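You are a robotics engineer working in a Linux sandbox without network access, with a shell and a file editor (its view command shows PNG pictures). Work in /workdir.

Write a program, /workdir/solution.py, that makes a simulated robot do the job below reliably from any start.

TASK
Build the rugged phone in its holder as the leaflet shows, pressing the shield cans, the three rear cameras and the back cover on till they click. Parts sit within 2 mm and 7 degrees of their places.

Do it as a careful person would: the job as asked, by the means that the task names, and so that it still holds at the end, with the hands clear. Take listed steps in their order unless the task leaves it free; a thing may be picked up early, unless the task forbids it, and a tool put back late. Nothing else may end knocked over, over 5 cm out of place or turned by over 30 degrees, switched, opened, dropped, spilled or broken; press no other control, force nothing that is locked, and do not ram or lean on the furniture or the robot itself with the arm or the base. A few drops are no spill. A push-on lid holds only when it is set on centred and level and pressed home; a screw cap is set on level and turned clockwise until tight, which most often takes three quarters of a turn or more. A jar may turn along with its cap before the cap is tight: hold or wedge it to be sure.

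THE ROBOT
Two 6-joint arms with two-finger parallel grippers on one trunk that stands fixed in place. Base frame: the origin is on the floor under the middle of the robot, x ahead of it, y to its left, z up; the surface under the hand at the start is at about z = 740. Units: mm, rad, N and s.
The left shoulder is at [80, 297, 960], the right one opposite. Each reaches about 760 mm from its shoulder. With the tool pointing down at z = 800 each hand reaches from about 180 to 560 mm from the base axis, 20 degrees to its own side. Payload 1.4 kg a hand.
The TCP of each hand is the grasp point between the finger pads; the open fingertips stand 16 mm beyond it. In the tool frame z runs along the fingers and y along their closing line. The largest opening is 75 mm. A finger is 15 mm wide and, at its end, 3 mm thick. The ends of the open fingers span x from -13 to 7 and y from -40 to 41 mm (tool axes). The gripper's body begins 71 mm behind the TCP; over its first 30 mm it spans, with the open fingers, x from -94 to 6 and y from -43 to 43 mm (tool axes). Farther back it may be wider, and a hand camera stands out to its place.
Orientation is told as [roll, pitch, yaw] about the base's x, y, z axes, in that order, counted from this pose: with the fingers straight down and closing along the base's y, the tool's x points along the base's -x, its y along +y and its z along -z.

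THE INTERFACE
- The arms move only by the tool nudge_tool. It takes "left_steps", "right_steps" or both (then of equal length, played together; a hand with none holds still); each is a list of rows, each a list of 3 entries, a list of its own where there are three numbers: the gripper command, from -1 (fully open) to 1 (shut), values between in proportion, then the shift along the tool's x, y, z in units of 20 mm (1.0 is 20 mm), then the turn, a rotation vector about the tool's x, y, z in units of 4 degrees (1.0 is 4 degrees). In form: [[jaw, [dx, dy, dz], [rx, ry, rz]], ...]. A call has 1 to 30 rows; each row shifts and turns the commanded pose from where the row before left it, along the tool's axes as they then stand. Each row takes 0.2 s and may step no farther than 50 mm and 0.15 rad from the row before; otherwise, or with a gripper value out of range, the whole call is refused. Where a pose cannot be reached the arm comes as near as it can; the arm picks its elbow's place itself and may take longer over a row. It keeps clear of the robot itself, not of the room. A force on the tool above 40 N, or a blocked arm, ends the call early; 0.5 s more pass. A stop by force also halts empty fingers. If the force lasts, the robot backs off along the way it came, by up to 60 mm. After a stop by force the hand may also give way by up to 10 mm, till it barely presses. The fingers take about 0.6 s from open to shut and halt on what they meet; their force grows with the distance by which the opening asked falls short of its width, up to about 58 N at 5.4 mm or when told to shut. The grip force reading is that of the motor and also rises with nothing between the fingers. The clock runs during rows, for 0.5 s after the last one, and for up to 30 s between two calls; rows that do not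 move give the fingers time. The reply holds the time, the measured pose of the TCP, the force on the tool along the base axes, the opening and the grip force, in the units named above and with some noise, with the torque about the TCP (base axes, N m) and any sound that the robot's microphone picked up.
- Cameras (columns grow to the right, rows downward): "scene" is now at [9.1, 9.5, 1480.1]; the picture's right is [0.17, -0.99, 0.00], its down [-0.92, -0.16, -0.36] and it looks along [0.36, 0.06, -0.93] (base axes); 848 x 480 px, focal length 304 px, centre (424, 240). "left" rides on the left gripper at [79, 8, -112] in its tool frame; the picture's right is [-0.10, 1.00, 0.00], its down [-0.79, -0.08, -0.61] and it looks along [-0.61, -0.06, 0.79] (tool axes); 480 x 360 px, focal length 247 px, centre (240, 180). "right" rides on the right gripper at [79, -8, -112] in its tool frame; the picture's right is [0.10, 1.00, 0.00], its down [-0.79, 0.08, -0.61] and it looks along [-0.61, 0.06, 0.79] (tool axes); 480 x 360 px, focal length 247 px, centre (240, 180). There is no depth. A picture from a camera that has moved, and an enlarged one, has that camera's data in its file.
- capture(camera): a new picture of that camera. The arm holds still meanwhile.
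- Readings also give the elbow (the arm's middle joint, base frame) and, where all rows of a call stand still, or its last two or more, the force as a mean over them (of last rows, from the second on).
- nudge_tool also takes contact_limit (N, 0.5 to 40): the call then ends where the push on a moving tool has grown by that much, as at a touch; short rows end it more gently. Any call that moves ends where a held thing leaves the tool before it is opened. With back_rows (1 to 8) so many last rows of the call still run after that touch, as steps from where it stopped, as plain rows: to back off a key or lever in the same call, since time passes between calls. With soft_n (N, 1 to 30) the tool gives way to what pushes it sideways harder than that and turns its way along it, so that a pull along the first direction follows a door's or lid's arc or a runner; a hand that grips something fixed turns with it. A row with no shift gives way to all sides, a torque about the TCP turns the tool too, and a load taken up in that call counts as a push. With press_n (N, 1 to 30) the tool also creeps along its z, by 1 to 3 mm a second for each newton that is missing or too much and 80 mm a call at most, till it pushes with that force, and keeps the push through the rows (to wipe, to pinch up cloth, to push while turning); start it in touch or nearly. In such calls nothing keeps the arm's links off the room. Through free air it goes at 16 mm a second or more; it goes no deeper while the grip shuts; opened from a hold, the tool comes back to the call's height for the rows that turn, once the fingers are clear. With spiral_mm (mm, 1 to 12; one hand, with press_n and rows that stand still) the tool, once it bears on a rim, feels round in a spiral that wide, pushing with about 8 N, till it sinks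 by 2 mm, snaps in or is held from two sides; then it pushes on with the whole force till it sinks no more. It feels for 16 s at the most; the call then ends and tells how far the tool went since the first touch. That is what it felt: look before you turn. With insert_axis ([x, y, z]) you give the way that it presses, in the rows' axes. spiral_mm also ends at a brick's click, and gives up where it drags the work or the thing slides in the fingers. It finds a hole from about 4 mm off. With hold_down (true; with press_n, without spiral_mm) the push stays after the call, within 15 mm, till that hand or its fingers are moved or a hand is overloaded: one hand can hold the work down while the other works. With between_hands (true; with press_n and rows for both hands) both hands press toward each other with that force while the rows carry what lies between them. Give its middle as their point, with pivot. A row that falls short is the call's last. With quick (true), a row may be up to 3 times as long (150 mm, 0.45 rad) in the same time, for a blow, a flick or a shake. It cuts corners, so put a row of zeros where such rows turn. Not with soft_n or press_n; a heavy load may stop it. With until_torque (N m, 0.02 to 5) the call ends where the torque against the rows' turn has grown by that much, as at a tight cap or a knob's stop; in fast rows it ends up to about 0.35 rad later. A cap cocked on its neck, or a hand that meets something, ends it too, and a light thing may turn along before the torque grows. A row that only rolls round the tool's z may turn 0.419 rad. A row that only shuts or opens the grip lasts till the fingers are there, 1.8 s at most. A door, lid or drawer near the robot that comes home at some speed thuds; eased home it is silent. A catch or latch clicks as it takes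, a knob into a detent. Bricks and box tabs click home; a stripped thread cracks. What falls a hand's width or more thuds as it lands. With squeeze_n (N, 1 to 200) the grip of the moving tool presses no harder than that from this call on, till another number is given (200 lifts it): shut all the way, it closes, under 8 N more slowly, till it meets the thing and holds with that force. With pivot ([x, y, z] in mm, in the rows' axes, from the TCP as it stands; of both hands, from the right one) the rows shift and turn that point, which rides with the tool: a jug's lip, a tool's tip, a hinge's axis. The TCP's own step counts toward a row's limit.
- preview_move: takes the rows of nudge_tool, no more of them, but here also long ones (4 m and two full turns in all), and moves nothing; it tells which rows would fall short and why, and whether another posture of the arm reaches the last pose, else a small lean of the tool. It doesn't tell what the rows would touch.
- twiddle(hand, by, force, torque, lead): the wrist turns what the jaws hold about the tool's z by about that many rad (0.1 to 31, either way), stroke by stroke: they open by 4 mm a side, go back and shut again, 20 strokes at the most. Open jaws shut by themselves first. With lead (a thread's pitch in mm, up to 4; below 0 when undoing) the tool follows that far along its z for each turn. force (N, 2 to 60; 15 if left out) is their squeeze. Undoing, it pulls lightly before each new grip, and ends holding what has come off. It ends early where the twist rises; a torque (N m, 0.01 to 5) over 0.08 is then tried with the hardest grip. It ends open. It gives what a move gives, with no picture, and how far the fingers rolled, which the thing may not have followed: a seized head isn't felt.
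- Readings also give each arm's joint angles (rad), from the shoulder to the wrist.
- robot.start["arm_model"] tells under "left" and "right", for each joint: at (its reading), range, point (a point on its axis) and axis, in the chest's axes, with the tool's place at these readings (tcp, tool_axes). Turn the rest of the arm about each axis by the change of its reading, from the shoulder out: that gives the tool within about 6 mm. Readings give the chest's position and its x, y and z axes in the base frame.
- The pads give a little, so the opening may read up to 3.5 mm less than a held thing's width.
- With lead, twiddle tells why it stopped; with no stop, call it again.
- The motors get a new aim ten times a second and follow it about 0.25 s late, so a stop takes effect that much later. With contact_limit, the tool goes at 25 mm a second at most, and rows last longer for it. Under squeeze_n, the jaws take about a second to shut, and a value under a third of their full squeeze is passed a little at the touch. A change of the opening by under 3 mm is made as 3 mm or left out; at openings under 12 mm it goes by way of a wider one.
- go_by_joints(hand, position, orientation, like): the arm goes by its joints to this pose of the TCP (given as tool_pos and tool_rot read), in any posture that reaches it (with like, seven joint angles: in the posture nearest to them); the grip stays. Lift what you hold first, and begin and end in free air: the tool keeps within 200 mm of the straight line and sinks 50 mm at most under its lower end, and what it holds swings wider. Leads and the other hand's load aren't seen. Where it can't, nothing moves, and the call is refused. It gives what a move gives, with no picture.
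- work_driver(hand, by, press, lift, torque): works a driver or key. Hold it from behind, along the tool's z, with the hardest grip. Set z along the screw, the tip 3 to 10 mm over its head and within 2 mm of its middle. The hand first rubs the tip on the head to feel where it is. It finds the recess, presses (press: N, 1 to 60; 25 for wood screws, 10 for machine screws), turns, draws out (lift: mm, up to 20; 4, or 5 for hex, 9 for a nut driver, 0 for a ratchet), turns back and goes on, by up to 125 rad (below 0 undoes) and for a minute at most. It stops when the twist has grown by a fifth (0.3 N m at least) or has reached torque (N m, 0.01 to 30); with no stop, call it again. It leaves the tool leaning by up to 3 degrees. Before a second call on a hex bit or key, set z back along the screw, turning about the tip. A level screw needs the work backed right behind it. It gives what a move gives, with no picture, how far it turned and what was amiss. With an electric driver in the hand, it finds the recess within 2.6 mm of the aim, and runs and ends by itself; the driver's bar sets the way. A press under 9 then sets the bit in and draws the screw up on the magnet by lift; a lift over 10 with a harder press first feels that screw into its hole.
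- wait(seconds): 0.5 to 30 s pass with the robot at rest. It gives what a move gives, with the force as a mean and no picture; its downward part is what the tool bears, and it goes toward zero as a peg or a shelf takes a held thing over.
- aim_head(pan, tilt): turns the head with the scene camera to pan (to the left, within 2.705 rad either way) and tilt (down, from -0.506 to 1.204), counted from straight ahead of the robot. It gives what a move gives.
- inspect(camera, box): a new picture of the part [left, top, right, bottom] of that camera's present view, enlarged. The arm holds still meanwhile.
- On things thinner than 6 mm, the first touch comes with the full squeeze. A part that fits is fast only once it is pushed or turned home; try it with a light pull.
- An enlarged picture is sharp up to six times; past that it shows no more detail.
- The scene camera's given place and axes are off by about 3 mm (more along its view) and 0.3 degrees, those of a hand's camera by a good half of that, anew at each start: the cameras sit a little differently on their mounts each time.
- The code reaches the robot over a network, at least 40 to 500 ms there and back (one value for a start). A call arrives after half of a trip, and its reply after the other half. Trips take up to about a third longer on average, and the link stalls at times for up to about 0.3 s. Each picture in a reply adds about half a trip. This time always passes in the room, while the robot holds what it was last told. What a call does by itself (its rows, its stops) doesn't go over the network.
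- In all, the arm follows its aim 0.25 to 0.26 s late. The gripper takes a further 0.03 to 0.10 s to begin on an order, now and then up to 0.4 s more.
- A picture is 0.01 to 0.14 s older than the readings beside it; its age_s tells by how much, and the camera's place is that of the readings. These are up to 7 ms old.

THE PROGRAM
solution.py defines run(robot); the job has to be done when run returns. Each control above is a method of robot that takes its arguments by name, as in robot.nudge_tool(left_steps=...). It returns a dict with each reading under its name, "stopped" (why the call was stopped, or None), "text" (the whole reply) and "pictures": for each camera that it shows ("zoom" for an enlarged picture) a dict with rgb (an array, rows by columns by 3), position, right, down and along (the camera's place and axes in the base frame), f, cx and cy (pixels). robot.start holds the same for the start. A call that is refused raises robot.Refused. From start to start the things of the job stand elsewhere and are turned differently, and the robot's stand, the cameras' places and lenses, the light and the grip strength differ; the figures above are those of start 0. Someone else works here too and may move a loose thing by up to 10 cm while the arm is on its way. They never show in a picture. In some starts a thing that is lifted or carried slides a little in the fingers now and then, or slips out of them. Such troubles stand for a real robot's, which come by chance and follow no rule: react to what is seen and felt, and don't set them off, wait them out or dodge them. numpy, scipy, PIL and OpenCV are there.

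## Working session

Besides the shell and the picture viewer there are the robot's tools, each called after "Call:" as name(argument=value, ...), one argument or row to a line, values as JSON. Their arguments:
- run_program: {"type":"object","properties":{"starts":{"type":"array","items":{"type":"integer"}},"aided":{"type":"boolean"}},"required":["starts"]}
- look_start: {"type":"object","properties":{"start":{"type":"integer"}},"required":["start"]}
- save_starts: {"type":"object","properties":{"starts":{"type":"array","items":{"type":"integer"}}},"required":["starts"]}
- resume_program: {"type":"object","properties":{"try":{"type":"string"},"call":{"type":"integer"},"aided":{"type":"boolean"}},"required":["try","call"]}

Start 0 reads:
clock: 0.0
left_tool_pos: [293.0, 265.9, 972.5]
left_tool_rot: [0.009, -0.005, -0.007]
left_force: [0.6, 0.3, -0.4]
left_wrist_torque: [-0.04, -0.01, 0.01]
left_width: 75.0
left_gripper_force: 0.1
left_joint angles: [0.129, 0.023, 0.0, 1.833, 1.283, 1.58, 0.122]
left_elbow: [85.9, 297.0, 1224.1]
right_tool_pos: [266.7, -66.7, 1002.6]
right_tool_rot: [0.003, -0.01, 0.003]
right_force: [-1.2, 0.1, -0.8]
right_wrist_torque: [-0.01, -0.01, 0.02]
right_width: 75.0
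right_gripper_force: 0.1
right_joint angles: [0.752, 0.265, 0.0, 1.431, 1.435, 1.576, 0.749]
right_elbow: [125.0, -239.0, 1215.0]
chest position: [-0.1, 0.0, 959.9]
chest axes: [[1.0, -0.0004, 0.0], [0.0004, 1.0, 0.0], [0.0, 0.0, 1.0]]
head pan, tilt: [0.171, 1.201]
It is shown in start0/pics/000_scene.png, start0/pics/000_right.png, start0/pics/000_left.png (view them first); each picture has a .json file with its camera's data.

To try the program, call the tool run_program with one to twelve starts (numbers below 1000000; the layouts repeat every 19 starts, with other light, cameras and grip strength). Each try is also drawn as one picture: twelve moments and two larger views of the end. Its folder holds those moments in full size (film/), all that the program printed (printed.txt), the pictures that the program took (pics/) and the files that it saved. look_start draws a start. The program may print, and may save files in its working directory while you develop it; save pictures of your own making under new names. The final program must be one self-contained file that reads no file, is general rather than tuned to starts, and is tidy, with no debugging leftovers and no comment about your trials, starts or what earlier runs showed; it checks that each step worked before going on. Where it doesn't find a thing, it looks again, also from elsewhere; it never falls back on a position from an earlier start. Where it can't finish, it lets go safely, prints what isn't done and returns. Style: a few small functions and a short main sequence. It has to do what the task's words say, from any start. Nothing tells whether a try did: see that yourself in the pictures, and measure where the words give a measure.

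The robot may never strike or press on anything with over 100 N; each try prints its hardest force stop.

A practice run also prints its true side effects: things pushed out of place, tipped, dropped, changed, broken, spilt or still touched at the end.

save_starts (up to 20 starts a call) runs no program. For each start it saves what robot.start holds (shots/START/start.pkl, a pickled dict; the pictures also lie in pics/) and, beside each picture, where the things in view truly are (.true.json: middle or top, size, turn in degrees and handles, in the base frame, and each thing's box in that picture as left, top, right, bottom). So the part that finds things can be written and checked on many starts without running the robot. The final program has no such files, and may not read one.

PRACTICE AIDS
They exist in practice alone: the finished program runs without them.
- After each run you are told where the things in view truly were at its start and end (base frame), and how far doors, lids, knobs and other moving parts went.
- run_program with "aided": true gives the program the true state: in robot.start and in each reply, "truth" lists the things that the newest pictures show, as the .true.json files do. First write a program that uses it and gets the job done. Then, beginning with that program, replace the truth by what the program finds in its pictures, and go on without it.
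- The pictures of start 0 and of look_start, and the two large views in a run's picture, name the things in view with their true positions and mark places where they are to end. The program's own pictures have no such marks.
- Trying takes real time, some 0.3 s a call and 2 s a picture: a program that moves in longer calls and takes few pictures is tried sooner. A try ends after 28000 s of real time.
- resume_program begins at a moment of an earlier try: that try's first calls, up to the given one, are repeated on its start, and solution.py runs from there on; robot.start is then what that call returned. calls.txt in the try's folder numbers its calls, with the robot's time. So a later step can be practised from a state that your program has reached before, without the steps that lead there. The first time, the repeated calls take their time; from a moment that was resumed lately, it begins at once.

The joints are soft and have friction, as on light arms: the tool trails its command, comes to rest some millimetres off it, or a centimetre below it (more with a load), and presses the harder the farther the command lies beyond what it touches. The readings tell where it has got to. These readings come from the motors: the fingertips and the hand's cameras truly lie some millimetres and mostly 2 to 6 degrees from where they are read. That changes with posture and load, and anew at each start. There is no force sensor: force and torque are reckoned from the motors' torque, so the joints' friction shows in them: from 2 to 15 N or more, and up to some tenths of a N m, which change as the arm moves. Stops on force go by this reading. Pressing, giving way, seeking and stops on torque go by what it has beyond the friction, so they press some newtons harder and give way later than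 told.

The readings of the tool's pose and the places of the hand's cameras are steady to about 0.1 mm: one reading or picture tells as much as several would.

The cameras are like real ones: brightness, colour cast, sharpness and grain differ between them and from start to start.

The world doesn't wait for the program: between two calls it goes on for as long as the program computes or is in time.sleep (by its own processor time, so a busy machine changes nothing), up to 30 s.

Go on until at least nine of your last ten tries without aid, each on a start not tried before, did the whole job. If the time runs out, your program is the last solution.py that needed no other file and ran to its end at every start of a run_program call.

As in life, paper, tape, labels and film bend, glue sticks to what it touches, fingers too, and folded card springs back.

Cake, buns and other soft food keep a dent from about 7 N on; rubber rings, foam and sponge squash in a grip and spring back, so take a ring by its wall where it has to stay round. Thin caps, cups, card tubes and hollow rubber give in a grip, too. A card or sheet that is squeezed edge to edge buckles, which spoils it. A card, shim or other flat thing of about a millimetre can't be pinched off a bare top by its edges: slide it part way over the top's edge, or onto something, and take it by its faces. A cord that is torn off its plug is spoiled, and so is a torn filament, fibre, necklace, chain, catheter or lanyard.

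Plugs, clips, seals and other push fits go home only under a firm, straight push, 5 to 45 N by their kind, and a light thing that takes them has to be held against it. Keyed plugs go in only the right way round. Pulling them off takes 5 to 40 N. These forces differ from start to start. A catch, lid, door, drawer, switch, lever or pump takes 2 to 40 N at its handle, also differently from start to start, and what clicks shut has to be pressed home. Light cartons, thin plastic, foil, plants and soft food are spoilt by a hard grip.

```bash
cd /workdir; ls -laR . | head -50; cat start0/pics/*.json; nproc; free -g; python3 -c "import cv2, scipy, numpy; print(cv2.__version__, scipy.__version__, numpy.__version__)"
```

```text
.:
total 16
drwxr-xr-x  4 agent agent 4096 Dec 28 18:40 .
drwxr-xr-x 22 root  root  4096 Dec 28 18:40 ..
drwxr-xr-x  2 agent agent 4096 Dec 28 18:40 pics
drwxr-xr-x  3 agent agent 4096 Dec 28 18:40 start0

./pics:
total 8
drwxr-xr-x 2 agent agent 4096 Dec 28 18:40 .
drwxr-xr-x 4 agent agent 4096 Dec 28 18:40 ..

./start0:
total 12
drwxr-xr-x 3 agent agent 4096 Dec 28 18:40 .
drwxr-xr-x 4 agent agent 4096 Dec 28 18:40 ..
drwxr-xr-x 2 agent agent 4096 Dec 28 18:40 pics

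./start0/pics:
total 1016
drwxr-xr-x 2 agent agent   4096 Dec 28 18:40 .
drwxr-xr-x 3 agent agent   4096 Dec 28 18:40 ..
-rw-r--r-- 1 agent agent    197 Jan  1  1970 000_left.json
-rw-r--r-- 1 agent agent 280573 Jan  1  1970 000_left.png
-rw-r--r-- 1 agent agent    195 Jan  1  1970 000_right.json
-rw-r--r-- 1 agent agent 238383 Jan  1  1970 000_right.png
-rw-r--r-- 1 agent agent    191 Jan  1  1970 000_scene.json
-rw-r--r-- 1 agent agent 494302 Jan  1  1970 000_scene.png
{"position": [211.3, 273.6, 1083.9], "right": [0.1042, 0.9945, 0.0103], "down": [0.7819, -0.0883, 0.6171], "along": [0.6146, -0.0563, -0.7868], "f": 246.6, "cx": 240.0, "cy": 180.0, "age_s": 0.045}{"position": [186.4, -75.7, 1113.6], "right": [-0.0996, 0.9951, 0.0031], "down": [0.7792, 0.076, 0.6223], "along": [0.6189, 0.0644, -0.7829], "f": 246.6, "cx": 240.0, "cy": 180.0, "age_s": 0.033}{"position": [9.1, 9.5, 1480.1], "right": [0.1697, -0.9855, 0.0], "down": [-0.9185, -0.1582, -0.3624], "along": [0.3571, 0.0615, -0.932], "f": 303.8, "cx": 424.0, "cy": 240.0, "age_s": 0.026}2
               total        used        free      shared  buff/cache   available
Mem:               3           0           3           0           0           3
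Swap:              0           0           0
4.12.0 1.16.1 2.3.5
```

View /workdir/start0/pics/000_scene.png

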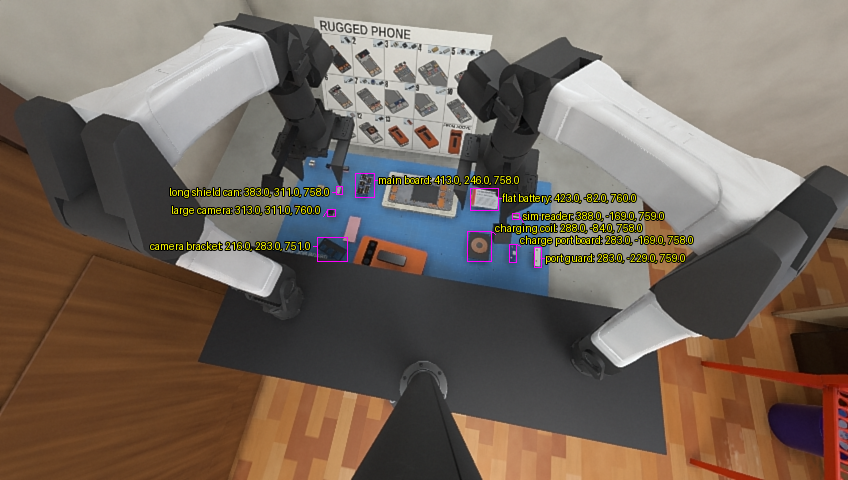

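View /workdir/start0/pics/000_right.png

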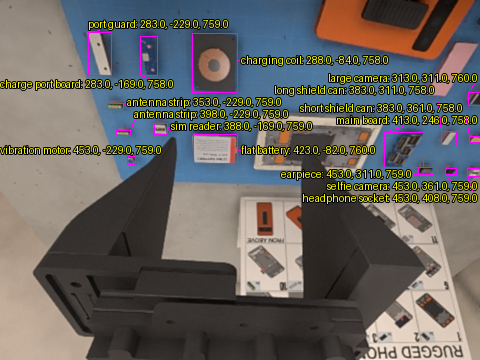

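View /workdir/start0/pics/000_left.png

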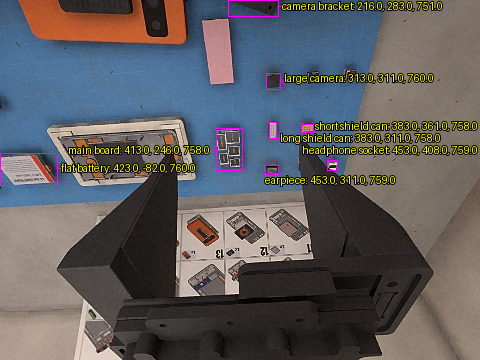

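Call:
save_starts(
  starts=[0,1,2,3,4,5,6,7,8,9,10,11,12,13,14,15,16,17,18],
)

```text
shots/0: start.pkl, pics/000_scene.true.json, pics/000_right.true.json, pics/000_left.true.json
shots/1: start.pkl, pics/000_scene.true.json, pics/000_right.true.json, pics/000_left.true.json
shots/2: start.pkl, pics/000_scene.true.json, pics/000_right.true.json, pics/000_left.true.json
shots/3: start.pkl, pics/000_scene.true.json, pics/000_right.true.json, pics/000_left.true.json
shots/4: start.pkl, pics/000_scene.true.json, pics/000_right.true.json, pics/000_left.true.json
shots/5: start.pkl, pics/000_scene.true.json, pics/000_right.true.json, pics/000_left.true.json
shots/6: start.pkl, pics/000_scene.true.json, pics/000_right.true.json, pics/000_left.true.json
shots/7: start.pkl, pics/000_scene.true.json, pics/000_right.true.json, pics/000_left.true.json
shots/8: start.pkl, pics/000_scene.true.json, pics/000_right.true.json, pics/000_left.true.json
shots/9: start.pkl, pics/000_scene.true.json, pics/000_right.true.json, pics/000_left.true.json
shots/10: start.pkl, pics/000_scene.true.json, pics/000_right.true.json, pics/000_left.true.json
shots/11: start.pkl, pics/000_scene.true.json, pics/000_right.true.json, pics/000_left.true.json
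shots/12: start.pkl, pics/000_scene.true.json, pics/000_right.true.json, pics/000_left.true.json
shots/13: start.pkl, pics/000_scene.true.json, pics/000_right.true.json, pics/000_left.true.json
shots/14: start.pkl, pics/000_scene.true.json, pics/000_right.true.json, pics/000_left.true.json
shots/15: start.pkl, pics/000_scene.true.json, pics/000_right.true.json, pics/000_left.true.json
shots/16: start.pkl, pics/000_scene.true.json, pics/000_right.true.json, pics/000_left.true.json
shots/17: start.pkl, pics/000_scene.true.json, pics/000_right.true.json, pics/000_left.true.json
shots/18: start.pkl, pics/000_scene.true.json, pics/000_right.true.json, pics/000_left.true.json
```

Call:
look_start(
  start=1,
)

```text
clock: 0.0
left_tool_pos: [275.6, 447.9, 971.0]
left_tool_rot: [0.009, 0.005, 0.005]
left_force: [0.4, 0.9, 0.5]
left_wrist_torque: [0.01, 0.03, -0.02]
left_width: 74.9
left_gripper_force: 0.0
left_joint angles: [-0.513, 0.101, 0.0, 1.756, 1.285, 1.581, -0.508]
left_elbow: [100.9, 323.0, 1222.9]
right_tool_pos: [307.8, -125.7, 973.9]
right_tool_rot: [0.011, 0.0, 0.002]
right_force: [-1.0, 0.3, -0.3]
right_wrist_torque: [0.02, 0.0, 0.0]
right_width: 74.9
right_gripper_force: 0.0
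right_joint angles: [0.534, 0.255, 0.0, 1.562, 1.319, 1.562, 0.532]
right_elbow: [134.0, -255.9, 1215.0]
chest position: [0.1, 0.0, 960.0]
chest axes: [[1.0, -0.0004, 0.0], [0.0004, 1.0, 0.0], [0.0, 0.0, 1.0]]
pictures: runs/002_start1/pics/000_scene.png, runs/002_start1/pics/000_right.png, runs/002_start1/pics/000_left.png
```

```bash
cd /workdir; ls shots/0 shots/0/pics; for c in scene left right; do echo; echo $c; cat shots/0/pics/000_$c.true.json; done; python3 -c "
import pickle
d=pickle.load(open('shots/0/start.pkl','rb'))
for k,v in d.items():
    if k!='pictures': print(k,v)
"
```

```text
shots/0:
pics
start.pkl

shots/0/pics:
000_left.json
000_left.png
000_left.true.json
000_right.json
000_right.png
000_right.true.json
000_scene.json
000_scene.png
000_scene.true.json

scene
{"time_s": 0.0, "things": [{"name": "earpiece", "centre": [453.0, 311.0, 759.0], "size": [12.0, 20.0, 6.0], "yaw": 0.0, "tilt": 0, "foot_top_z": [756.0, 763.0]}, {"name": "selfie camera", "centre": [453.0, 361.0, 759.0], "size": [12.0, 12.0, 7.0], "yaw": -90.0, "tilt": 0, "foot_top_z": [756.0, 763.0]}, {"name": "headphone socket", "centre": [453.0, 408.0, 759.0], "size": [12.0, 15.0, 6.0], "yaw": -90.0, "tilt": 0, "foot_top_z": [756.0, 763.0]}, {"name": "vibration motor", "centre": [453.0, -229.0, 759.0], "size": [13.0, 13.0, 7.0], "yaw": -90.0, "tilt": 0, "foot_top_z": [756.0, 763.0]}, {"name": "sim reader", "centre": [388.0, -169.0, 759.0], "size": [15.0, 18.0, 6.0], "yaw": 0.0, "tilt": 0, "foot_top_z": [756.0, 762.0], "box": [512, 213, 519, 219]}, {"name": "antenna strip", "centre": [398.0, -229.0, 759.0], "size": [20.0, 5.0, 6.0], "yaw": -90.0, "tilt": 0, "foot_top_z": [756.0, 762.0]}, {"name": "antenna strip", "centre": [353.0, -229.0, 759.0], "size": [20.0, 5.0, 6.0], "yaw": -90.0, "tilt":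 0, "foot_top_z": [756.0, 762.0]}, {"name": "main board", "centre": [413.0, 246.0, 758.0], "size": [35.0, 72.0, 4.0], "yaw": -90.0, "tilt": 0, "foot_top_z": [756.0, 760.0], "box": [355, 173, 374, 197]}, {"name": "camera bracket", "centre": [216.0, 283.0, 751.0], "size": [35.0, 72.0, 6.0], "yaw": -20.0, "tilt": 0, "foot_top_z": [748.0, 754.0], "box": [317, 237, 347, 261]}, {"name": "charge port board", "centre": [283.0, -169.0, 758.0], "size": [14.0, 46.0, 5.0], "yaw": -90.0, "tilt": 0, "foot_top_z": [756.0, 761.0], "box": [509, 244, 516, 262]}, {"name": "port guard", "centre": [283.0, -229.0, 759.0], "size": [14.0, 50.0, 6.0], "yaw": -90.0, "tilt": 0, "foot_top_z": [756.0, 762.0], "box": [534, 247, 541, 267]}, {"name": "flat battery", "centre": [423.0, -82.0, 760.0], "size": [74.0, 54.0, 8.0], "yaw": -90.0, "tilt": 0, "foot_top_z": [756.0, 764.0], "box": [470, 188, 498, 210]}, {"name": "charging coil", "centre": [288.0, -84.0, 758.0], "size": [56.0, 72.0, 5.0], "yaw": -90.0, "tilt": 0, "foot_top_z": [756.0, 761.0], "box": [467, 231, 491, 261]}, {"name": "long shield can", "centre": [383.0, 311.0, 758.0], "size": [10.0, 24.0, 4.0], "yaw": -90.0, "tilt": 0, "foot_top_z": [756.0, 760.0], "box": [336, 186, 342, 194]}, {"name": "short shield can", "centre": [383.0, 361.0, 758.0], "size": [10.0, 17.0, 4.0], "yaw": 0.0, "tilt": 0, "foot_top_z": [756.0, 760.0]}, {"name": "large camera", "centre": [313.0, 311.0, 760.0], "size": [17.0, 17.0, 8.0], "yaw": -90.0, "tilt": 0, "foot_top_z": [756.0, 764.0], "box": [327, 209, 335, 216]}]}
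left
{"time_s": 0.0, "things": [{"name": "earpiece", "centre": [453.0, 311.0, 759.0], "size": [12.0, 20.0, 6.0], "yaw": 0.0, "tilt": 0, "foot_top_z": [756.0, 763.0], "box": [265, 165, 278, 174]}, {"name": "selfie camera", "centre": [453.0, 361.0, 759.0], "size": [12.0, 12.0, 7.0], "yaw": -90.0, "tilt": 0, "foot_top_z": [756.0, 763.0]}, {"name": "headphone socket", "centre": [453.0, 408.0, 759.0], "size": [12.0, 15.0, 6.0], "yaw": -90.0, "tilt": 0, "foot_top_z": [756.0, 763.0], "box": [327, 160, 337, 170]}, {"name": "vibration motor", "centre": [453.0, -229.0, 759.0], "size": [13.0, 13.0, 7.0], "yaw": -90.0, "tilt": 0, "foot_top_z": [756.0, 763.0]}, {"name": "sim reader", "centre": [388.0, -169.0, 759.0], "size": [15.0, 18.0, 6.0], "yaw": 0.0, "tilt": 0, "foot_top_z": [756.0, 762.0]}, {"name": "antenna strip", "centre": [398.0, -229.0, 759.0], "size": [20.0, 5.0, 6.0], "yaw": -90.0, "tilt": 0, "foot_top_z": [756.0, 762.0]}, {"name": "antenna strip", "centre": [353.0, -229.0, 759.0], "size": [20.0, 5.0, 6.0], "yaw": -90.0, "tilt": 0, "foot_top_z": [756.0, 762.0]}, {"name": "main board", "centre": [413.0, 246.0, 758.0], "size": [35.0, 72.0, 4.0], "yaw": -90.0, "tilt": 0, "foot_top_z": [756.0, 760.0], "box": [216, 128, 242, 170]}, {"name": "camera bracket", "centre": [216.0, 283.0, 751.0], "size": [35.0, 72.0, 6.0], "yaw": -20.0, "tilt": 0, "foot_top_z": [748.0, 754.0], "box": [228, 0, 278, 16]}, {"name": "charge port board", "centre": [283.0, -169.0, 758.0], "size": [14.0, 46.0, 5.0], "yaw": -90.0, "tilt": 0, "foot_top_z": [756.0, 761.0]}, {"name": "port guard", "centre": [283.0, -229.0, 759.0], "size": [14.0, 50.0, 6.0], "yaw": -90.0, "tilt": 0, "foot_top_z": [756.0, 762.0]}, {"name": "flat battery", "centre": [423.0, -82.0, 760.0], "size": [74.0, 54.0, 8.0], "yaw": -90.0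, "tilt": 0, "foot_top_z": [756.0, 764.0], "box": [0, 153, 57, 185]}, {"name": "charging coil", "centre": [288.0, -84.0, 758.0], "size": [56.0, 72.0, 5.0], "yaw": -90.0, "tilt": 0, "foot_top_z": [756.0, 761.0]}, {"name": "long shield can", "centre": [383.0, 311.0, 758.0], "size": [10.0, 24.0, 4.0], "yaw": -90.0, "tilt": 0, "foot_top_z": [756.0, 760.0], "box": [269, 122, 276, 138]}, {"name": "short shield can", "centre": [383.0, 361.0, 758.0], "size": [10.0, 17.0, 4.0], "yaw": 0.0, "tilt": 0, "foot_top_z": [756.0, 760.0], "box": [301, 124, 313, 132]}, {"name": "large camera", "centre": [313.0, 311.0, 760.0], "size": [17.0, 17.0, 8.0], "yaw": -90.0, "tilt": 0, "foot_top_z": [756.0, 764.0], "box": [266, 73, 280, 89]}]}
right
{"time_s": 0.0, "things": [{"name": "earpiece", "centre": [453.0, 311.0, 759.0], "size": [12.0, 20.0, 6.0], "yaw": 0.0, "tilt": 0, "foot_top_z": [756.0, 763.0], "box": [418, 167, 433, 174]}, {"name": "selfie camera", "centre": [453.0, 361.0, 759.0], "size": [12.0, 12.0, 7.0], "yaw": -90.0, "tilt": 0, "foot_top_z": [756.0, 763.0], "box": [445, 168, 456, 174]}, {"name": "headphone socket", "centre": [453.0, 408.0, 759.0], "size": [12.0, 15.0, 6.0], "yaw": -90.0, "tilt": 0, "foot_top_z": [756.0, 763.0], "box": [467, 168, 480, 176]}, {"name": "vibration motor", "centre": [453.0, -229.0, 759.0], "size": [13.0, 13.0, 7.0], "yaw": -90.0, "tilt": 0, "foot_top_z": [756.0, 763.0], "box": [127, 156, 135, 164]}, {"name": "sim reader", "centre": [388.0, -169.0, 759.0], "size": [15.0, 18.0, 6.0], "yaw": 0.0, "tilt": 0, "foot_top_z": [756.0, 762.0], "box": [154, 123, 167, 134]}, {"name": "antenna strip", "centre": [398.0, -229.0, 759.0], "size": [20.0, 5.0, 6.0], "yaw": -90.0, "tilt": 0, "foot_top_z": [756.0, 762.0], "box": [116, 130, 130, 135]}, {"name": "antenna strip",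 "centre": [353.0, -229.0, 759.0], "size": [20.0, 5.0, 6.0], "yaw": -90.0, "tilt": 0, "foot_top_z": [756.0, 762.0], "box": [107, 103, 123, 109]}, {"name": "main board", "centre": [413.0, 246.0, 758.0], "size": [35.0, 72.0, 4.0], "yaw": -90.0, "tilt": 0, "foot_top_z": [756.0, 760.0], "box": [384, 132, 423, 167]}, {"name": "camera bracket", "centre": [216.0, 283.0, 751.0], "size": [35.0, 72.0, 6.0], "yaw": -20.0, "tilt": 0, "foot_top_z": [748.0, 754.0]}, {"name": "charge port board", "centre": [283.0, -169.0, 758.0], "size": [14.0, 46.0, 5.0], "yaw": -90.0, "tilt": 0, "foot_top_z": [756.0, 761.0], "box": [140, 36, 157, 75]}, {"name": "port guard", "centre": [283.0, -229.0, 759.0], "size": [14.0, 50.0, 6.0], "yaw": -90.0, "tilt": 0, "foot_top_z": [756.0, 762.0], "box": [88, 32, 111, 75]}, {"name": "flat battery", "centre": [423.0, -82.0, 760.0], "size": [74.0, 54.0, 8.0], "yaw": -90.0, "tilt": 0, "foot_top_z": [756.0, 764.0], "box": [193, 134, 237, 163]}, {"name": "charging coil", "centre": [288.0, -84.0, 758.0], "size": [56.0, 72.0, 5.0], "yaw": -90.0, "tilt": 0, "foot_top_z": [756.0, 761.0], "box": [192, 33, 237, 92]}, {"name": "long shield can", "centre": [383.0, 311.0, 758.0], "size": [10.0, 24.0, 4.0], "yaw": -90.0, "tilt": 0, "foot_top_z": [756.0, 760.0], "box": [441, 131, 456, 145]}, {"name": "short shield can", "centre": [383.0, 361.0, 758.0], "size": [10.0, 17.0, 4.0], "yaw": 0.0, "tilt": 0, "foot_top_z": [756.0, 760.0], "box": [469, 136, 480, 142]}, {"name": "large camera", "centre": [313.0, 311.0, 760.0], "size": [17.0, 17.0, 8.0], "yaw": -90.0, "tilt": 0, "foot_top_z": [756.0, 764.0], "box": [468, 92, 480, 105]}]}stopped None
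text clock: 0.0
left_tool_pos: [293.0, 265.9, 972.5]
left_tool_rot: [0.009, -0.005, -0.007]
left_force: [0.6, 0.3, -0.4]
left_wrist_torque: [-0.04, -0.01, 0.01]
left_width: 75.0
left_gripper_force: 0.1
left_joint angles: [0.129, 0.023, 0.0, 1.833, 1.283, 1.58, 0.122]
left_elbow: [85.9, 297.0, 1224.1]
right_tool_pos: [266.7, -66.7, 1002.6]
right_tool_rot: [0.003, -0.01, 0.003]
right_force: [-1.2, 0.1, -0.8]
right_wrist_torque: [-0.01, -0.01, 0.02]
right_width: 75.0
right_gripper_force: 0.1
right_joint angles: [0.752, 0.265, 0.0, 1.431, 1.435, 1.576, 0.749]
right_elbow: [125.0, -239.0, 1215.0]
chest position: [-0.1, 0.0, 959.9]
chest axes: [[1.0, -0.0004, 0.0], [0.0004, 1.0, 0.0], [0.0, 0.0, 1.0]]
head pan, tilt: [0.171, 1.201]
clock 0.0
left_tool_pos [293.0, 265.9, 972.5]
left_tool_rot [0.009, -0.005, -0.007]
left_force [0.6, 0.3, -0.4]
left_wrist_torque [-0.04, -0.01, 0.01]
left_width 75.0
left_gripper_force 0.1
left_joint angles [0.129, 0.023, 0.0, 1.833, 1.283, 1.58, 0.122]
left_elbow [85.9, 297.0, 1224.1]
right_tool_pos [266.7, -66.7, 1002.6]
right_tool_rot [0.003, -0.01, 0.003]
right_force [-1.2, 0.1, -0.8]
right_wrist_torque [-0.01, -0.01, 0.02]
right_width 75.0
right_gripper_force 0.1
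right_joint angles [0.752, 0.265, 0.0, 1.431, 1.435, 1.576, 0.749]
right_elbow [125.0, -239.0, 1215.0]
chest position [-0.1, 0.0, 959.9]
chest axes [[1.0, -0.0004, 0.0], [0.0004, 1.0, 0.0], [0.0, 0.0, 1.0]]
head pan, tilt [0.171, 1.201]
arm_model {'left': {'at': [0.12846, 0.02199, 0.0, 1.8326, 1.28247, 1.58005, 0.1227], 'range': [[-2.58309, 3.01942], [-1.53589, 2.05949], [0.0, 0.0], [0.03491, 3.05433], [-1.53589, 1.53589], [0.03491, 3.10669], [-2.05949, 2.05949]], 'point': [[60.0, 300.0, -40.9], [79.8, 297.4, 0.0], [79.8, 297.4, 0.0], [85.6, 296.7, 263.9], [335.5, 264.4, 253.0], [375.0, 259.3, 179.1], [336.0, 264.7, 143.7]], 'axis': [[0.0, 0.0, -1.0], [0.1281, 0.9918, 0.0], [0.0, 0.0, 0.0], [0.1281, 0.9918, 0.0], [0.1281, 0.9918, 0.0], [0.9917, -0.1281, 0.0047], [-0.0058, -0.0086, 0.9999]], 'slides': [False, False, False, False, False, False, False], 'tcp': [292.8, 266.1, 12.4], 'tool_axes': [[-1.0, 0.0059, -0.0058], [0.0058, 0.9999, 0.0086], [0.0058, 0.0086, -0.9999]]}, 'right': {'at': [0.75206, 0.26616, 0.0, 1.43065, 1.43431, 1.57586, 0.74875], 'range': [[-2.58309, 3.01942], [-1.53589, 2.05949], [0.0, 0.0], [0.03491, 3.05433], [-1.53589, 1.53589], [0.03491, 3.10669], [-2.05949, 2.05949]], 'point': [[60.0, -300.0, -40.9], [74.6, -286.3, 0.0], [74.6, -286.3, 0.0], [125.3, -238.9, 254.7], [308.3, -67.7, 283.5], [337.7, -40.2, 209.9], [309.3, -67.1, 174.2]], 'axis': [[0.0, 0.0, 1.0], [-0.6831, 0.7303, 0.0], [0.0, 0.0, 0.0], [-0.6831, 0.7303, 0.0], [-0.6831, 0.7303, 0.0], [-0.7302, -0.6831, -0.0106], [0.0112, 0.0035, -0.9999]], 'slides': [False, False, False, False, False, False, False], 'tcp': [266.8, -66.7, 42.7], 'tool_axes': [[-0.9999, -0.0032, -0.0112], [-0.0032, 1.0, 0.0034], [0.0112, 0.0035, -0.9999]]}}
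```

View /workdir/runs/002_start1/pics/000_scene.png

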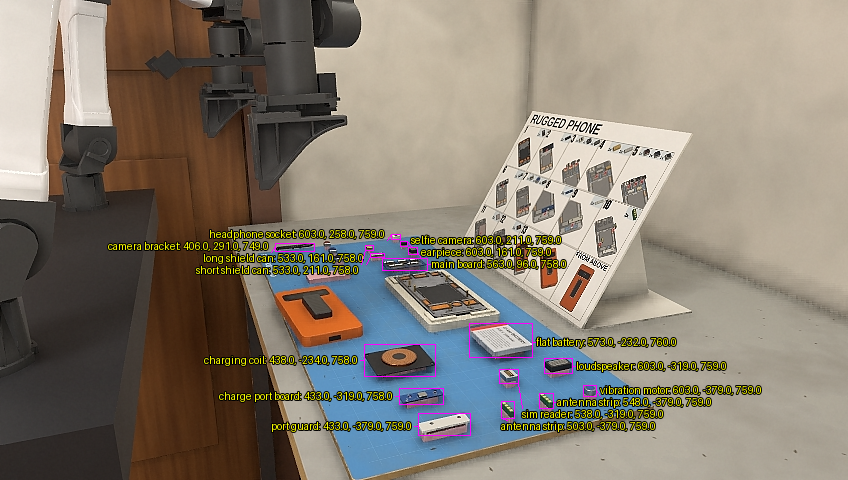

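```bash
cd /workdir; python3 -c "
import pickle, json, numpy as np
from PIL import Image
names=set()
for s in range(19):
    d=pickle.load(open(f'shots/{s}/start.pkl','rb'))
    p=d['pictures']
    print(s, {k:(v['rgb'].shape[:2],round(v['f'])) for k,v in p.items()}, p['scene']['position'], d.get('head pan, tilt'), d['left_tool_pos'], d['right_tool_pos'], d['chest position'])
    t={}
    for c in p:
        for th in json.load(open(f'shots/{s}/pics/000_{c}.true.json'))['things']:
            t[th['name']+str(th['centre'][0] if th['name'].startswith('ant') else '')]=th
            names.add(th['name'])
    print('   ', '; '.join(f\"{k}:{v['centre']},{v['yaw']}\" for k,v in t.items()))
print(names)
"
```

```text
0 {'scene': ((480, 848), 304), 'right': ((360, 480), 247), 'left': ((360, 480), 247)} [   9.1    9.5 1480.1] [0.171, 1.201] [293.0, 265.9, 972.5] [266.7, -66.7, 1002.6] [-0.1, 0.0, 959.9]
    earpiece:[453.0, 311.0, 759.0],0.0; selfie camera:[453.0, 361.0, 759.0],-90.0; headphone socket:[453.0, 408.0, 759.0],-90.0; vibration motor:[453.0, -229.0, 759.0],-90.0; sim reader:[388.0, -169.0, 759.0],0.0; antenna strip398.0:[398.0, -229.0, 759.0],-90.0; antenna strip353.0:[353.0, -229.0, 759.0],-90.0; main board:[413.0, 246.0, 758.0],-90.0; camera bracket:[216.0, 283.0, 751.0],-20.0; charge port board:[283.0, -169.0, 758.0],-90.0; port guard:[283.0, -229.0, 759.0],-90.0; flat battery:[423.0, -82.0, 760.0],-90.0; charging coil:[288.0, -84.0, 758.0],-90.0; long shield can:[383.0, 311.0, 758.0],-90.0; short shield can:[383.0, 361.0, 758.0],0.0; large camera:[313.0, 311.0, 760.0],-90.0
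1 {'scene': ((480, 848), 600), 'right': ((360, 480), 247), 'left': ((360, 480), 247)} [ 231.7 -842.  1093.1] None [275.6, 447.9, 971.0] [307.8, -125.7, 973.9] [0.1, 0.0, 960.0]
    earpiece:[603.0, 161.0, 759.0],0.0; selfie camera:[603.0, 211.0, 759.0],-90.0; headphone socket:[603.0, 258.0, 759.0],-90.0; loudspeaker:[603.0, -319.0, 759.0],-90.0; vibration motor:[603.0, -379.0, 759.0],-90.0; sim reader:[538.0, -319.0, 759.0],0.0; antenna strip548.0:[548.0, -379.0, 759.0],-90.0; antenna strip503.0:[503.0, -379.0, 759.0],-90.0; main board:[563.0, 96.0, 758.0],-90.0; camera bracket:[406.0, 291.0, 749.0],93.0; charge port board:[433.0, -319.0, 758.0],-90.0; port guard:[433.0, -379.0, 759.0],-90.0; flat battery:[573.0, -232.0, 760.0],-90.0; charging coil:[438.0, -234.0, 758.0],-90.0; long shield can:[533.0, 161.0, 758.0],-90.0; short shield can:[533.0, 211.0, 758.0],0.0
2 {'scene': ((480, 848), 600), 'right': ((360, 480), 247), 'left': ((360, 480), 247)} [ 148.1 -771.1 1062.5] None [261.8, 467.0, 971.4] [258.5, -91.4, 1004.6] [-0.0, -0.1, 960.0]
    earpiece:[553.0, 211.0, 759.0],0.0; selfie camera:[553.0, 261.0, 759.0],-90.0; headphone socket:[553.0, 308.0, 759.0],-90.0; loudspeaker:[553.0, -269.0, 759.0],-90.0; vibration motor:[553.0, -329.0, 759.0],-90.0; sim reader:[488.0, -269.0, 759.0],0.0; antenna strip498.0:[498.0, -329.0, 759.0],-90.0; antenna strip453.0:[453.0, -329.0, 759.0],-90.0; main board:[513.0, 146.0, 758.0],-90.0; camera bracket:[354.0, 327.0, 751.0],157.0; charge port board:[383.0, -269.0, 758.0],-90.0; port guard:[383.0, -329.0, 759.0],-90.0; flat battery:[523.0, -182.0, 760.0],-90.0; charging coil:[388.0, -184.0, 758.0],-90.0; long shield can:[483.0, 211.0, 758.0],-90.0; short shield can:[483.0, 261.0, 758.0],0.0
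3 {'scene': ((480, 848), 645), 'right': ((360, 480), 247), 'left': ((360, 480), 247)} [  91.1 -780.3 1157.9] None [256.0, 92.3, 1027.8] [306.0, -130.5, 973.6] [0.0, 0.2, 960.0]
    earpiece:[453.0, 211.0, 759.0],0.0; selfie camera:[453.0, 261.0, 759.0],-90.0; headphone socket:[453.0, 308.0, 759.0],-90.0; loudspeaker:[453.0, -269.0, 759.0],-90.0; vibration motor:[453.0, -329.0, 759.0],-90.0; sim reader:[388.0, -269.0, 759.0],0.0; antenna strip398.0:[398.0, -329.0, 759.0],-90.0; antenna strip353.0:[353.0, -329.0, 759.0],-90.0; main board:[413.0, 146.0, 758.0],-90.0; camera bracket:[239.0, 233.0, 751.0],78.0; charge port board:[283.0, -269.0, 758.0],-90.0; port guard:[283.0, -329.0, 759.0],-90.0; flat battery:[423.0, -182.0, 760.0],-90.0; charging coil:[288.0, -184.0, 758.0],-90.0; long shield can:[383.0, 211.0, 758.0],-90.0; short shield can:[383.0, 261.0, 758.0],0.0
4 {'scene': ((480, 848), 589), 'right': ((360, 480), 247), 'left': ((360, 480), 247)} [  78.7 -656.5 1096.2] None [310.3, 242.0, 971.7] [261.8, -73.5, 973.7] [-0.1, 0.1, 959.9]
    earpiece:[503.0, 311.0, 759.0],0.0; selfie camera:[503.0, 361.0, 759.0],-90.0; headphone socket:[503.0, 408.0, 759.0],-90.0; loudspeaker:[503.0, -169.0, 759.0],-90.0; vibration motor:[503.0, -229.0, 759.0],-90.0; sim reader:[438.0, -169.0, 759.0],0.0; antenna strip448.0:[448.0, -229.0, 759.0],-90.0; antenna strip403.0:[403.0, -229.0, 759.0],-90.0; main board:[463.0, 246.0, 758.0],-90.0; camera bracket:[379.0, 231.0, 753.0],175.0; charge port board:[333.0, -169.0, 758.0],-90.0; port guard:[333.0, -229.0, 759.0],-90.0; flat battery:[473.0, -82.0, 760.0],-90.0; charging coil:[338.0, -84.0, 758.0],-90.0; long shield can:[433.0, 311.0, 758.0],-90.0; short shield can:[433.0, 361.0, 758.0],0.0
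5 {'scene': ((480, 848), 659), 'right': ((360, 480), 247), 'left': ((360, 480), 247)} [  11.5 -588.8 1198.5] None [337.1, 207.1, 973.3] [265.6, -67.7, 973.2] [-0.1, 0.0, 960.0]
    earpiece:[503.0, 311.0, 759.0],0.0; selfie camera:[503.0, 361.0, 759.0],-90.0; headphone socket:[503.0, 408.0, 759.0],-90.0; loudspeaker:[503.0, -169.0, 759.0],-90.0; vibration motor:[503.0, -229.0, 759.0],-90.0; sim reader:[438.0, -169.0, 759.0],0.0; antenna strip448.0:[448.0, -229.0, 759.0],-90.0; antenna strip403.0:[403.0, -229.0, 759.0],-90.0; main board:[463.0, 246.0, 758.0],-90.0; camera bracket:[438.0, 424.0, 751.0],-64.0; charge port board:[333.0, -169.0, 758.0],-90.0; port guard:[333.0, -229.0, 759.0],-90.0; flat battery:[473.0, -82.0, 760.0],-90.0; charging coil:[338.0, -84.0, 758.0],-90.0; long shield can:[433.0, 311.0, 758.0],-90.0; short shield can:[433.0, 361.0, 758.0],0.0
6 {'scene': ((480, 848), 659), 'right': ((360, 480), 247), 'left': ((360, 480), 247)} [  -9.3 -641.4 1233.4] None [262.5, 466.9, 971.5] [313.6, -113.8, 973.8] [0.0, -0.1, 959.9]
    earpiece:[553.0, 211.0, 759.0],0.0; selfie camera:[553.0, 261.0, 759.0],-90.0; headphone socket:[553.0, 308.0, 759.0],-90.0; loudspeaker:[553.0, -269.0, 759.0],-90.0; vibration motor:[553.0, -329.0, 759.0],-90.0; sim reader:[488.0, -269.0, 759.0],0.0; antenna strip498.0:[498.0, -329.0, 759.0],-90.0; antenna strip453.0:[453.0, -329.0, 759.0],-90.0; main board:[513.0, 146.0, 758.0],-90.0; camera bracket:[295.0, 186.0, 751.0],-35.0; charge port board:[383.0, -269.0, 758.0],-90.0; port guard:[383.0, -329.0, 759.0],-90.0; flat battery:[523.0, -182.0, 760.0],-90.0; charging coil:[388.0, -184.0, 758.0],-90.0; long shield can:[483.0, 211.0, 758.0],-90.0; short shield can:[483.0, 261.0, 758.0],0.0
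7 {'scene': ((480, 848), 617), 'right': ((360, 480), 247), 'left': ((360, 480), 247)} [  38.5 -651.1 1051.9] None [286.0, 173.0, 1025.7] [265.5, -65.5, 973.6] [-0.0, -0.1, 960.1]
    earpiece:[503.0, 311.0, 759.0],0.0; selfie camera:[503.0, 361.0, 759.0],-90.0; headphone socket:[503.0, 408.0, 759.0],-90.0; loudspeaker:[503.0, -169.0, 759.0],-90.0; vibration motor:[503.0, -229.0, 759.0],-90.0; sim reader:[438.0, -169.0, 759.0],0.0; antenna strip448.0:[448.0, -229.0, 759.0],-90.0; antenna strip403.0:[403.0, -229.0, 759.0],-90.0; main board:[463.0, 246.0, 758.0],-90.0; camera bracket:[282.0, 428.0, 751.0],118.0; charge port board:[333.0, -169.0, 758.0],-90.0; port guard:[333.0, -229.0, 759.0],-90.0; flat battery:[473.0, -82.0, 760.0],-90.0; charging coil:[338.0, -84.0, 758.0],-90.0; long shield can:[433.0, 311.0, 758.0],-90.0; short shield can:[433.0, 361.0, 758.0],0.0
8 {'scene': ((480, 848), 306), 'right': ((360, 480), 247), 'left': ((360, 480), 247)} [  15.5   -6.5 1484.9] [-0.105, 1.119] [339.5, 204.8, 972.8] [261.5, -73.9, 973.5] [-0.2, 0.0, 960.0]
    earpiece:[503.0, 261.0, 759.0],0.0; selfie camera:[503.0, 311.0, 759.0],-90.0; headphone socket:[503.0, 358.0, 759.0],-90.0; loudspeaker:[503.0, -219.0, 759.0],-90.0; sim reader:[438.0, -219.0, 759.0],0.0; antenna strip448.0:[448.0, -279.0, 759.0],-90.0; antenna strip403.0:[403.0, -279.0, 759.0],-90.0; main board:[463.0, 196.0, 758.0],-90.0; camera bracket:[299.0, 296.0, 751.0],-106.0; charge port board:[333.0, -219.0, 758.0],-90.0; port guard:[333.0, -279.0, 759.0],-90.0; flat battery:[473.0, -132.0, 760.0],-90.0; charging coil:[338.0, -134.0, 758.0],-90.0; long shield can:[433.0, 261.0, 758.0],-90.0; short shield can:[433.0, 311.0, 758.0],0.0; large camera:[363.0, 261.0, 760.0],-90.0
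9 {'scene': ((480, 848), 482), 'right': ((360, 480), 247), 'left': ((360, 480), 247)} [  76.8 -438.5 1670.9] None [226.6, 504.5, 971.0] [293.0, -418.2, 971.3] [0.2, -0.0, 959.9]
    earpiece:[553.0, 311.0, 759.0],0.0; selfie camera:[553.0, 361.0, 759.0],-90.0; headphone socket:[553.0, 408.0, 759.0],-90.0; loudspeaker:[553.0, -169.0, 759.0],-90.0; vibration motor:[553.0, -229.0, 759.0],-90.0; sim reader:[488.0, -169.0, 759.0],0.0; antenna strip498.0:[498.0, -229.0, 759.0],-90.0; antenna strip453.0:[453.0, -229.0, 759.0],-90.0; main board:[513.0, 246.0, 758.0],-90.0; camera bracket:[338.0, 270.0, 753.0],122.0; charge port board:[383.0, -169.0, 758.0],-90.0; port guard:[383.0, -229.0, 759.0],-90.0; flat battery:[523.0, -82.0, 760.0],-90.0; charging coil:[388.0, -84.0, 758.0],-90.0; long shield can:[483.0, 311.0, 758.0],-90.0; short shield can:[483.0, 361.0, 758.0],0.0
10 {'scene': ((480, 848), 309), 'right': ((360, 480), 247), 'left': ((360, 480), 247)} [  10.3   20.1 1483.2] [0.342, 1.147] [338.8, 278.2, 1000.0] [265.9, -63.9, 973.5] [0.1, -0.0, 959.9]
    earpiece:[453.0, 311.0, 759.0],0.0; selfie camera:[453.0, 361.0, 759.0],-90.0; headphone socket:[453.0, 408.0, 759.0],-90.0; vibration motor:[453.0, -229.0, 759.0],-90.0; sim reader:[388.0, -169.0, 759.0],0.0; antenna strip398.0:[398.0, -229.0, 759.0],-90.0; antenna strip353.0:[353.0, -229.0, 759.0],-90.0; main board:[413.0, 246.0, 758.0],-90.0; camera bracket:[209.0, 226.0, 751.0],-126.0; charge port board:[283.0, -169.0, 758.0],-90.0; port guard:[283.0, -229.0, 759.0],-90.0; flat battery:[423.0, -82.0, 760.0],-90.0; charging coil:[288.0, -84.0, 758.0],-90.0; long shield can:[383.0, 311.0, 758.0],-90.0; short shield can:[383.0, 361.0, 758.0],0.0; large camera:[313.0, 311.0, 760.0],-90.0
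11 {'scene': ((480, 848), 598), 'right': ((360, 480), 247), 'left': ((360, 480), 247)} [ 104.4 -773.8 1074.8] None [309.3, 123.8, 997.8] [306.9, -128.2, 998.3] [0.1, 0.0, 959.9]
    earpiece:[503.0, 211.0, 759.0],0.0; selfie camera:[503.0, 261.0, 759.0],-90.0; headphone socket:[503.0, 308.0, 759.0],-90.0; loudspeaker:[503.0, -269.0, 759.0],-90.0; vibration motor:[503.0, -329.0, 759.0],-90.0; sim reader:[438.0, -269.0, 759.0],0.0; antenna strip448.0:[448.0, -329.0, 759.0],-90.0; antenna strip403.0:[403.0, -329.0, 759.0],-90.0; main board:[463.0, 146.0, 758.0],-90.0; camera bracket:[290.0, 271.0, 751.0],-139.0; charge port board:[333.0, -269.0, 758.0],-90.0; port guard:[333.0, -329.0, 759.0],-90.0; flat battery:[473.0, -182.0, 760.0],-90.0; charging coil:[338.0, -184.0, 758.0],-90.0; long shield can:[433.0, 211.0, 758.0],-90.0; short shield can:[433.0, 261.0, 758.0],0.0
12 {'scene': ((480, 848), 617), 'right': ((360, 480), 247), 'left': ((360, 480), 247)} [ 154.2 -378.  1695.5] None [325.0, 288.7, 1003.0] [297.3, -401.5, 970.6] [-0.1, 0.0, 960.0]
    earpiece:[603.0, 361.0, 759.0],0.0; selfie camera:[603.0, 411.0, 759.0],-90.0; headphone socket:[603.0, 458.0, 759.0],-90.0; loudspeaker:[603.0, -119.0, 759.0],-90.0; vibration motor:[603.0, -179.0, 759.0],-90.0; sim reader:[538.0, -119.0, 759.0],0.0; antenna strip548.0:[548.0, -179.0, 759.0],-90.0; antenna strip503.0:[503.0, -179.0, 759.0],-90.0; main board:[563.0, 296.0, 758.0],-90.0; camera bracket:[541.0, 451.0, 751.0],120.0; charge port board:[433.0, -119.0, 758.0],-90.0; port guard:[433.0, -179.0, 759.0],-90.0; flat battery:[573.0, -32.0, 760.0],-90.0; charging coil:[438.0, -34.0, 758.0],-90.0; long shield can:[533.0, 361.0, 758.0],-90.0; short shield can:[533.0, 411.0, 758.0],0.0
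13 {'scene': ((480, 848), 560), 'right': ((360, 480), 247), 'left': ((360, 480), 247)} [ 101.  -663.9 1188.5] None [296.3, 261.6, 973.3] [268.9, -38.0, 973.1] [0.1, 0.2, 959.9]
    earpiece:[453.0, 311.0, 759.0],0.0; selfie camera:[453.0, 361.0, 759.0],-90.0; headphone socket:[453.0, 408.0, 759.0],-90.0; loudspeaker:[453.0, -169.0, 759.0],-90.0; vibration motor:[453.0, -229.0, 759.0],-90.0; sim reader:[388.0, -169.0, 759.0],0.0; antenna strip398.0:[398.0, -229.0, 759.0],-90.0; antenna strip353.0:[353.0, -229.0, 759.0],-90.0; main board:[413.0, 246.0, 758.0],-90.0; camera bracket:[220.0, 344.0, 751.0],178.0; charge port board:[283.0, -169.0, 758.0],-90.0; port guard:[283.0, -229.0, 759.0],-90.0; flat battery:[423.0, -82.0, 760.0],-90.0; charging coil:[288.0, -84.0, 758.0],-90.0; long shield can:[383.0, 311.0, 758.0],-90.0; short shield can:[383.0, 361.0, 758.0],0.0
14 {'scene': ((480, 848), 659), 'right': ((360, 480), 247), 'left': ((360, 480), 247)} [ 239.3  -31.2 1802.9] None [242.4, 481.4, 1024.3] [262.0, -72.9, 973.8] [-0.0, 0.0, 960.0]
    earpiece:[553.0, 261.0, 759.0],0.0; selfie camera:[553.0, 311.0, 759.0],-90.0; headphone socket:[553.0, 358.0, 759.0],-90.0; loudspeaker:[553.0, -219.0, 759.0],-90.0; vibration motor:[553.0, -279.0, 759.0],-90.0; sim reader:[488.0, -219.0, 759.0],0.0; antenna strip498.0:[498.0, -279.0, 759.0],-90.0; antenna strip453.0:[453.0, -279.0, 759.0],-90.0; main board:[513.0, 196.0, 758.0],-90.0; camera bracket:[464.0, 213.0, 756.0],73.0; charge port board:[383.0, -219.0, 758.0],-90.0; port guard:[383.0, -279.0, 759.0],-90.0; flat battery:[523.0, -132.0, 760.0],-90.0; charging coil:[388.0, -134.0, 758.0],-90.0; long shield can:[483.0, 261.0, 758.0],-90.0; short shield can:[483.0, 311.0, 758.0],0.0
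15 {'scene': ((480, 848), 659), 'right': ((360, 480), 247), 'left': ((360, 480), 247)} [ -319.3 -1398.8  1476.3] None [309.9, 121.4, 973.7] [265.8, -460.6, 1013.7] [0.1, 0.0, 960.1]
    earpiece:[553.0, 211.0, 759.0],0.0; loudspeaker:[553.0, -269.0, 759.0],-90.0; vibration motor:[553.0, -329.0, 759.0],-90.0; sim reader:[488.0, -269.0, 759.0],0.0; antenna strip498.0:[498.0, -329.0, 759.0],-90.0; antenna strip453.0:[453.0, -329.0, 759.0],-90.0; main board:[513.0, 146.0, 758.0],-90.0; camera bracket:[349.0, 281.0, 751.0],136.0; charge port board:[383.0, -269.0, 758.0],-90.0; port guard:[383.0, -329.0, 759.0],-90.0; flat battery:[523.0, -182.0, 760.0],-90.0; charging coil:[388.0, -184.0, 758.0],-90.0; long shield can:[483.0, 211.0, 758.0],-90.0; large camera:[413.0, 211.0, 760.0],-90.0; medium camera:[413.0, 261.0, 760.0],-90.0; small camera:[413.0, 308.0, 760.0],-90.0
16 {'scene': ((480, 848), 522), 'right': ((360, 480), 247), 'left': ((360, 480), 247)} [ 237.5 -608.1 1445.1] None [297.7, 153.7, 1016.9] [266.6, -63.4, 973.2] [-0.1, 0.0, 960.1]
    earpiece:[503.0, 261.0, 759.0],0.0; selfie camera:[503.0, 311.0, 759.0],-90.0; headphone socket:[503.0, 358.0, 759.0],-90.0; loudspeaker:[503.0, -219.0, 759.0],-90.0; vibration motor:[503.0, -279.0, 759.0],-90.0; sim reader:[438.0, -219.0, 759.0],0.0; antenna strip448.0:[448.0, -279.0, 759.0],-90.0; antenna strip403.0:[403.0, -279.0, 759.0],-90.0; main board:[463.0, 196.0, 758.0],-90.0; camera bracket:[284.0, 375.0, 751.0],47.0; charge port board:[333.0, -219.0, 758.0],-90.0; port guard:[333.0, -279.0, 759.0],-90.0; flat battery:[473.0, -132.0, 760.0],-90.0; charging coil:[338.0, -134.0, 758.0],-90.0; long shield can:[433.0, 261.0, 758.0],-90.0; short shield can:[433.0, 311.0, 758.0],0.0
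17 {'scene': ((480, 848), 659), 'right': ((360, 480), 247), 'left': ((360, 480), 247)} [ -50.5 -408.  1841.8] None [332.1, 307.6, 973.0] [269.6, -35.5, 974.2] [0.2, -0.2, 959.9]
    earpiece:[553.0, 361.0, 759.0],0.0; selfie camera:[553.0, 411.0, 759.0],-90.0; headphone socket:[553.0, 458.0, 759.0],-90.0; loudspeaker:[553.0, -119.0, 759.0],-90.0; vibration motor:[553.0, -179.0, 759.0],-90.0; sim reader:[488.0, -119.0, 759.0],0.0; antenna strip498.0:[498.0, -179.0, 759.0],-90.0; antenna strip453.0:[453.0, -179.0, 759.0],-90.0; main board:[513.0, 296.0, 758.0],-90.0; camera bracket:[331.0, 339.0, 751.0],135.0; charge port board:[383.0, -119.0, 758.0],-90.0; port guard:[383.0, -179.0, 759.0],-90.0; flat battery:[523.0, -32.0, 760.0],-90.0; charging coil:[388.0, -34.0, 758.0],-90.0; long shield can:[483.0, 361.0, 758.0],-90.0; short shield can:[483.0, 411.0, 758.0],0.0
18 {'scene': ((480, 848), 587), 'right': ((360, 480), 247), 'left': ((360, 480), 247)} [ 182.7  555.2 1704.3] None [226.6, 502.6, 971.7] [290.4, -417.0, 970.7] [0.0, -0.2, 960.0]
    earpiece:[553.0, 311.0, 759.0],0.0; selfie camera:[553.0, 361.0, 759.0],-90.0; headphone socket:[553.0, 408.0, 759.0],-90.0; loudspeaker:[553.0, -169.0, 759.0],-90.0; vibration motor:[553.0, -229.0, 759.0],-90.0; sim reader:[488.0, -169.0, 759.0],0.0; antenna strip453.0:[453.0, -229.0, 759.0],-90.0; main board:[513.0, 246.0, 758.0],-90.0; camera bracket:[328.0, 305.0, 751.0],-129.0; charge port board:[383.0, -169.0, 758.0],-90.0; port guard:[383.0, -229.0, 759.0],-90.0; flat battery:[523.0, -82.0, 760.0],-90.0; charging coil:[388.0, -84.0, 758.0],-90.0; long shield can:[483.0, 311.0, 758.0],-90.0; short shield can:[483.0, 361.0, 758.0],0.0; large camera:[413.0, 311.0, 760.0],-90.0
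{'loudspeaker', 'vibration motor', 'sim reader', 'port guard', 'large camera', 'earpiece', 'medium camera', 'charging coil', 'charge port board', 'camera bracket', 'selfie camera', 'main board', 'long shield can', 'antenna strip', 'small camera', 'headphone socket', 'short shield can', 'flat battery'}
```

```bash
cd /workdir; mkdir -p v; python3 -c "
from PIL import Image
import pickle
for k in range(2):
    M=Image.new('RGB',(3*640,4*362))
    for i,s in enumerate(range(k*10,min(19,k*10+10))):
        d=pickle.load(open(f'shots/{s}/start.pkl','rb'))
        im=Image.fromarray(d['pictures']['scene']['rgb']).resize((640,362))
        M.paste(im,((i%3)*640,(i//3)*362))
    M.save(f'v/m{k}.png')
"
```

```text
(no output)
```

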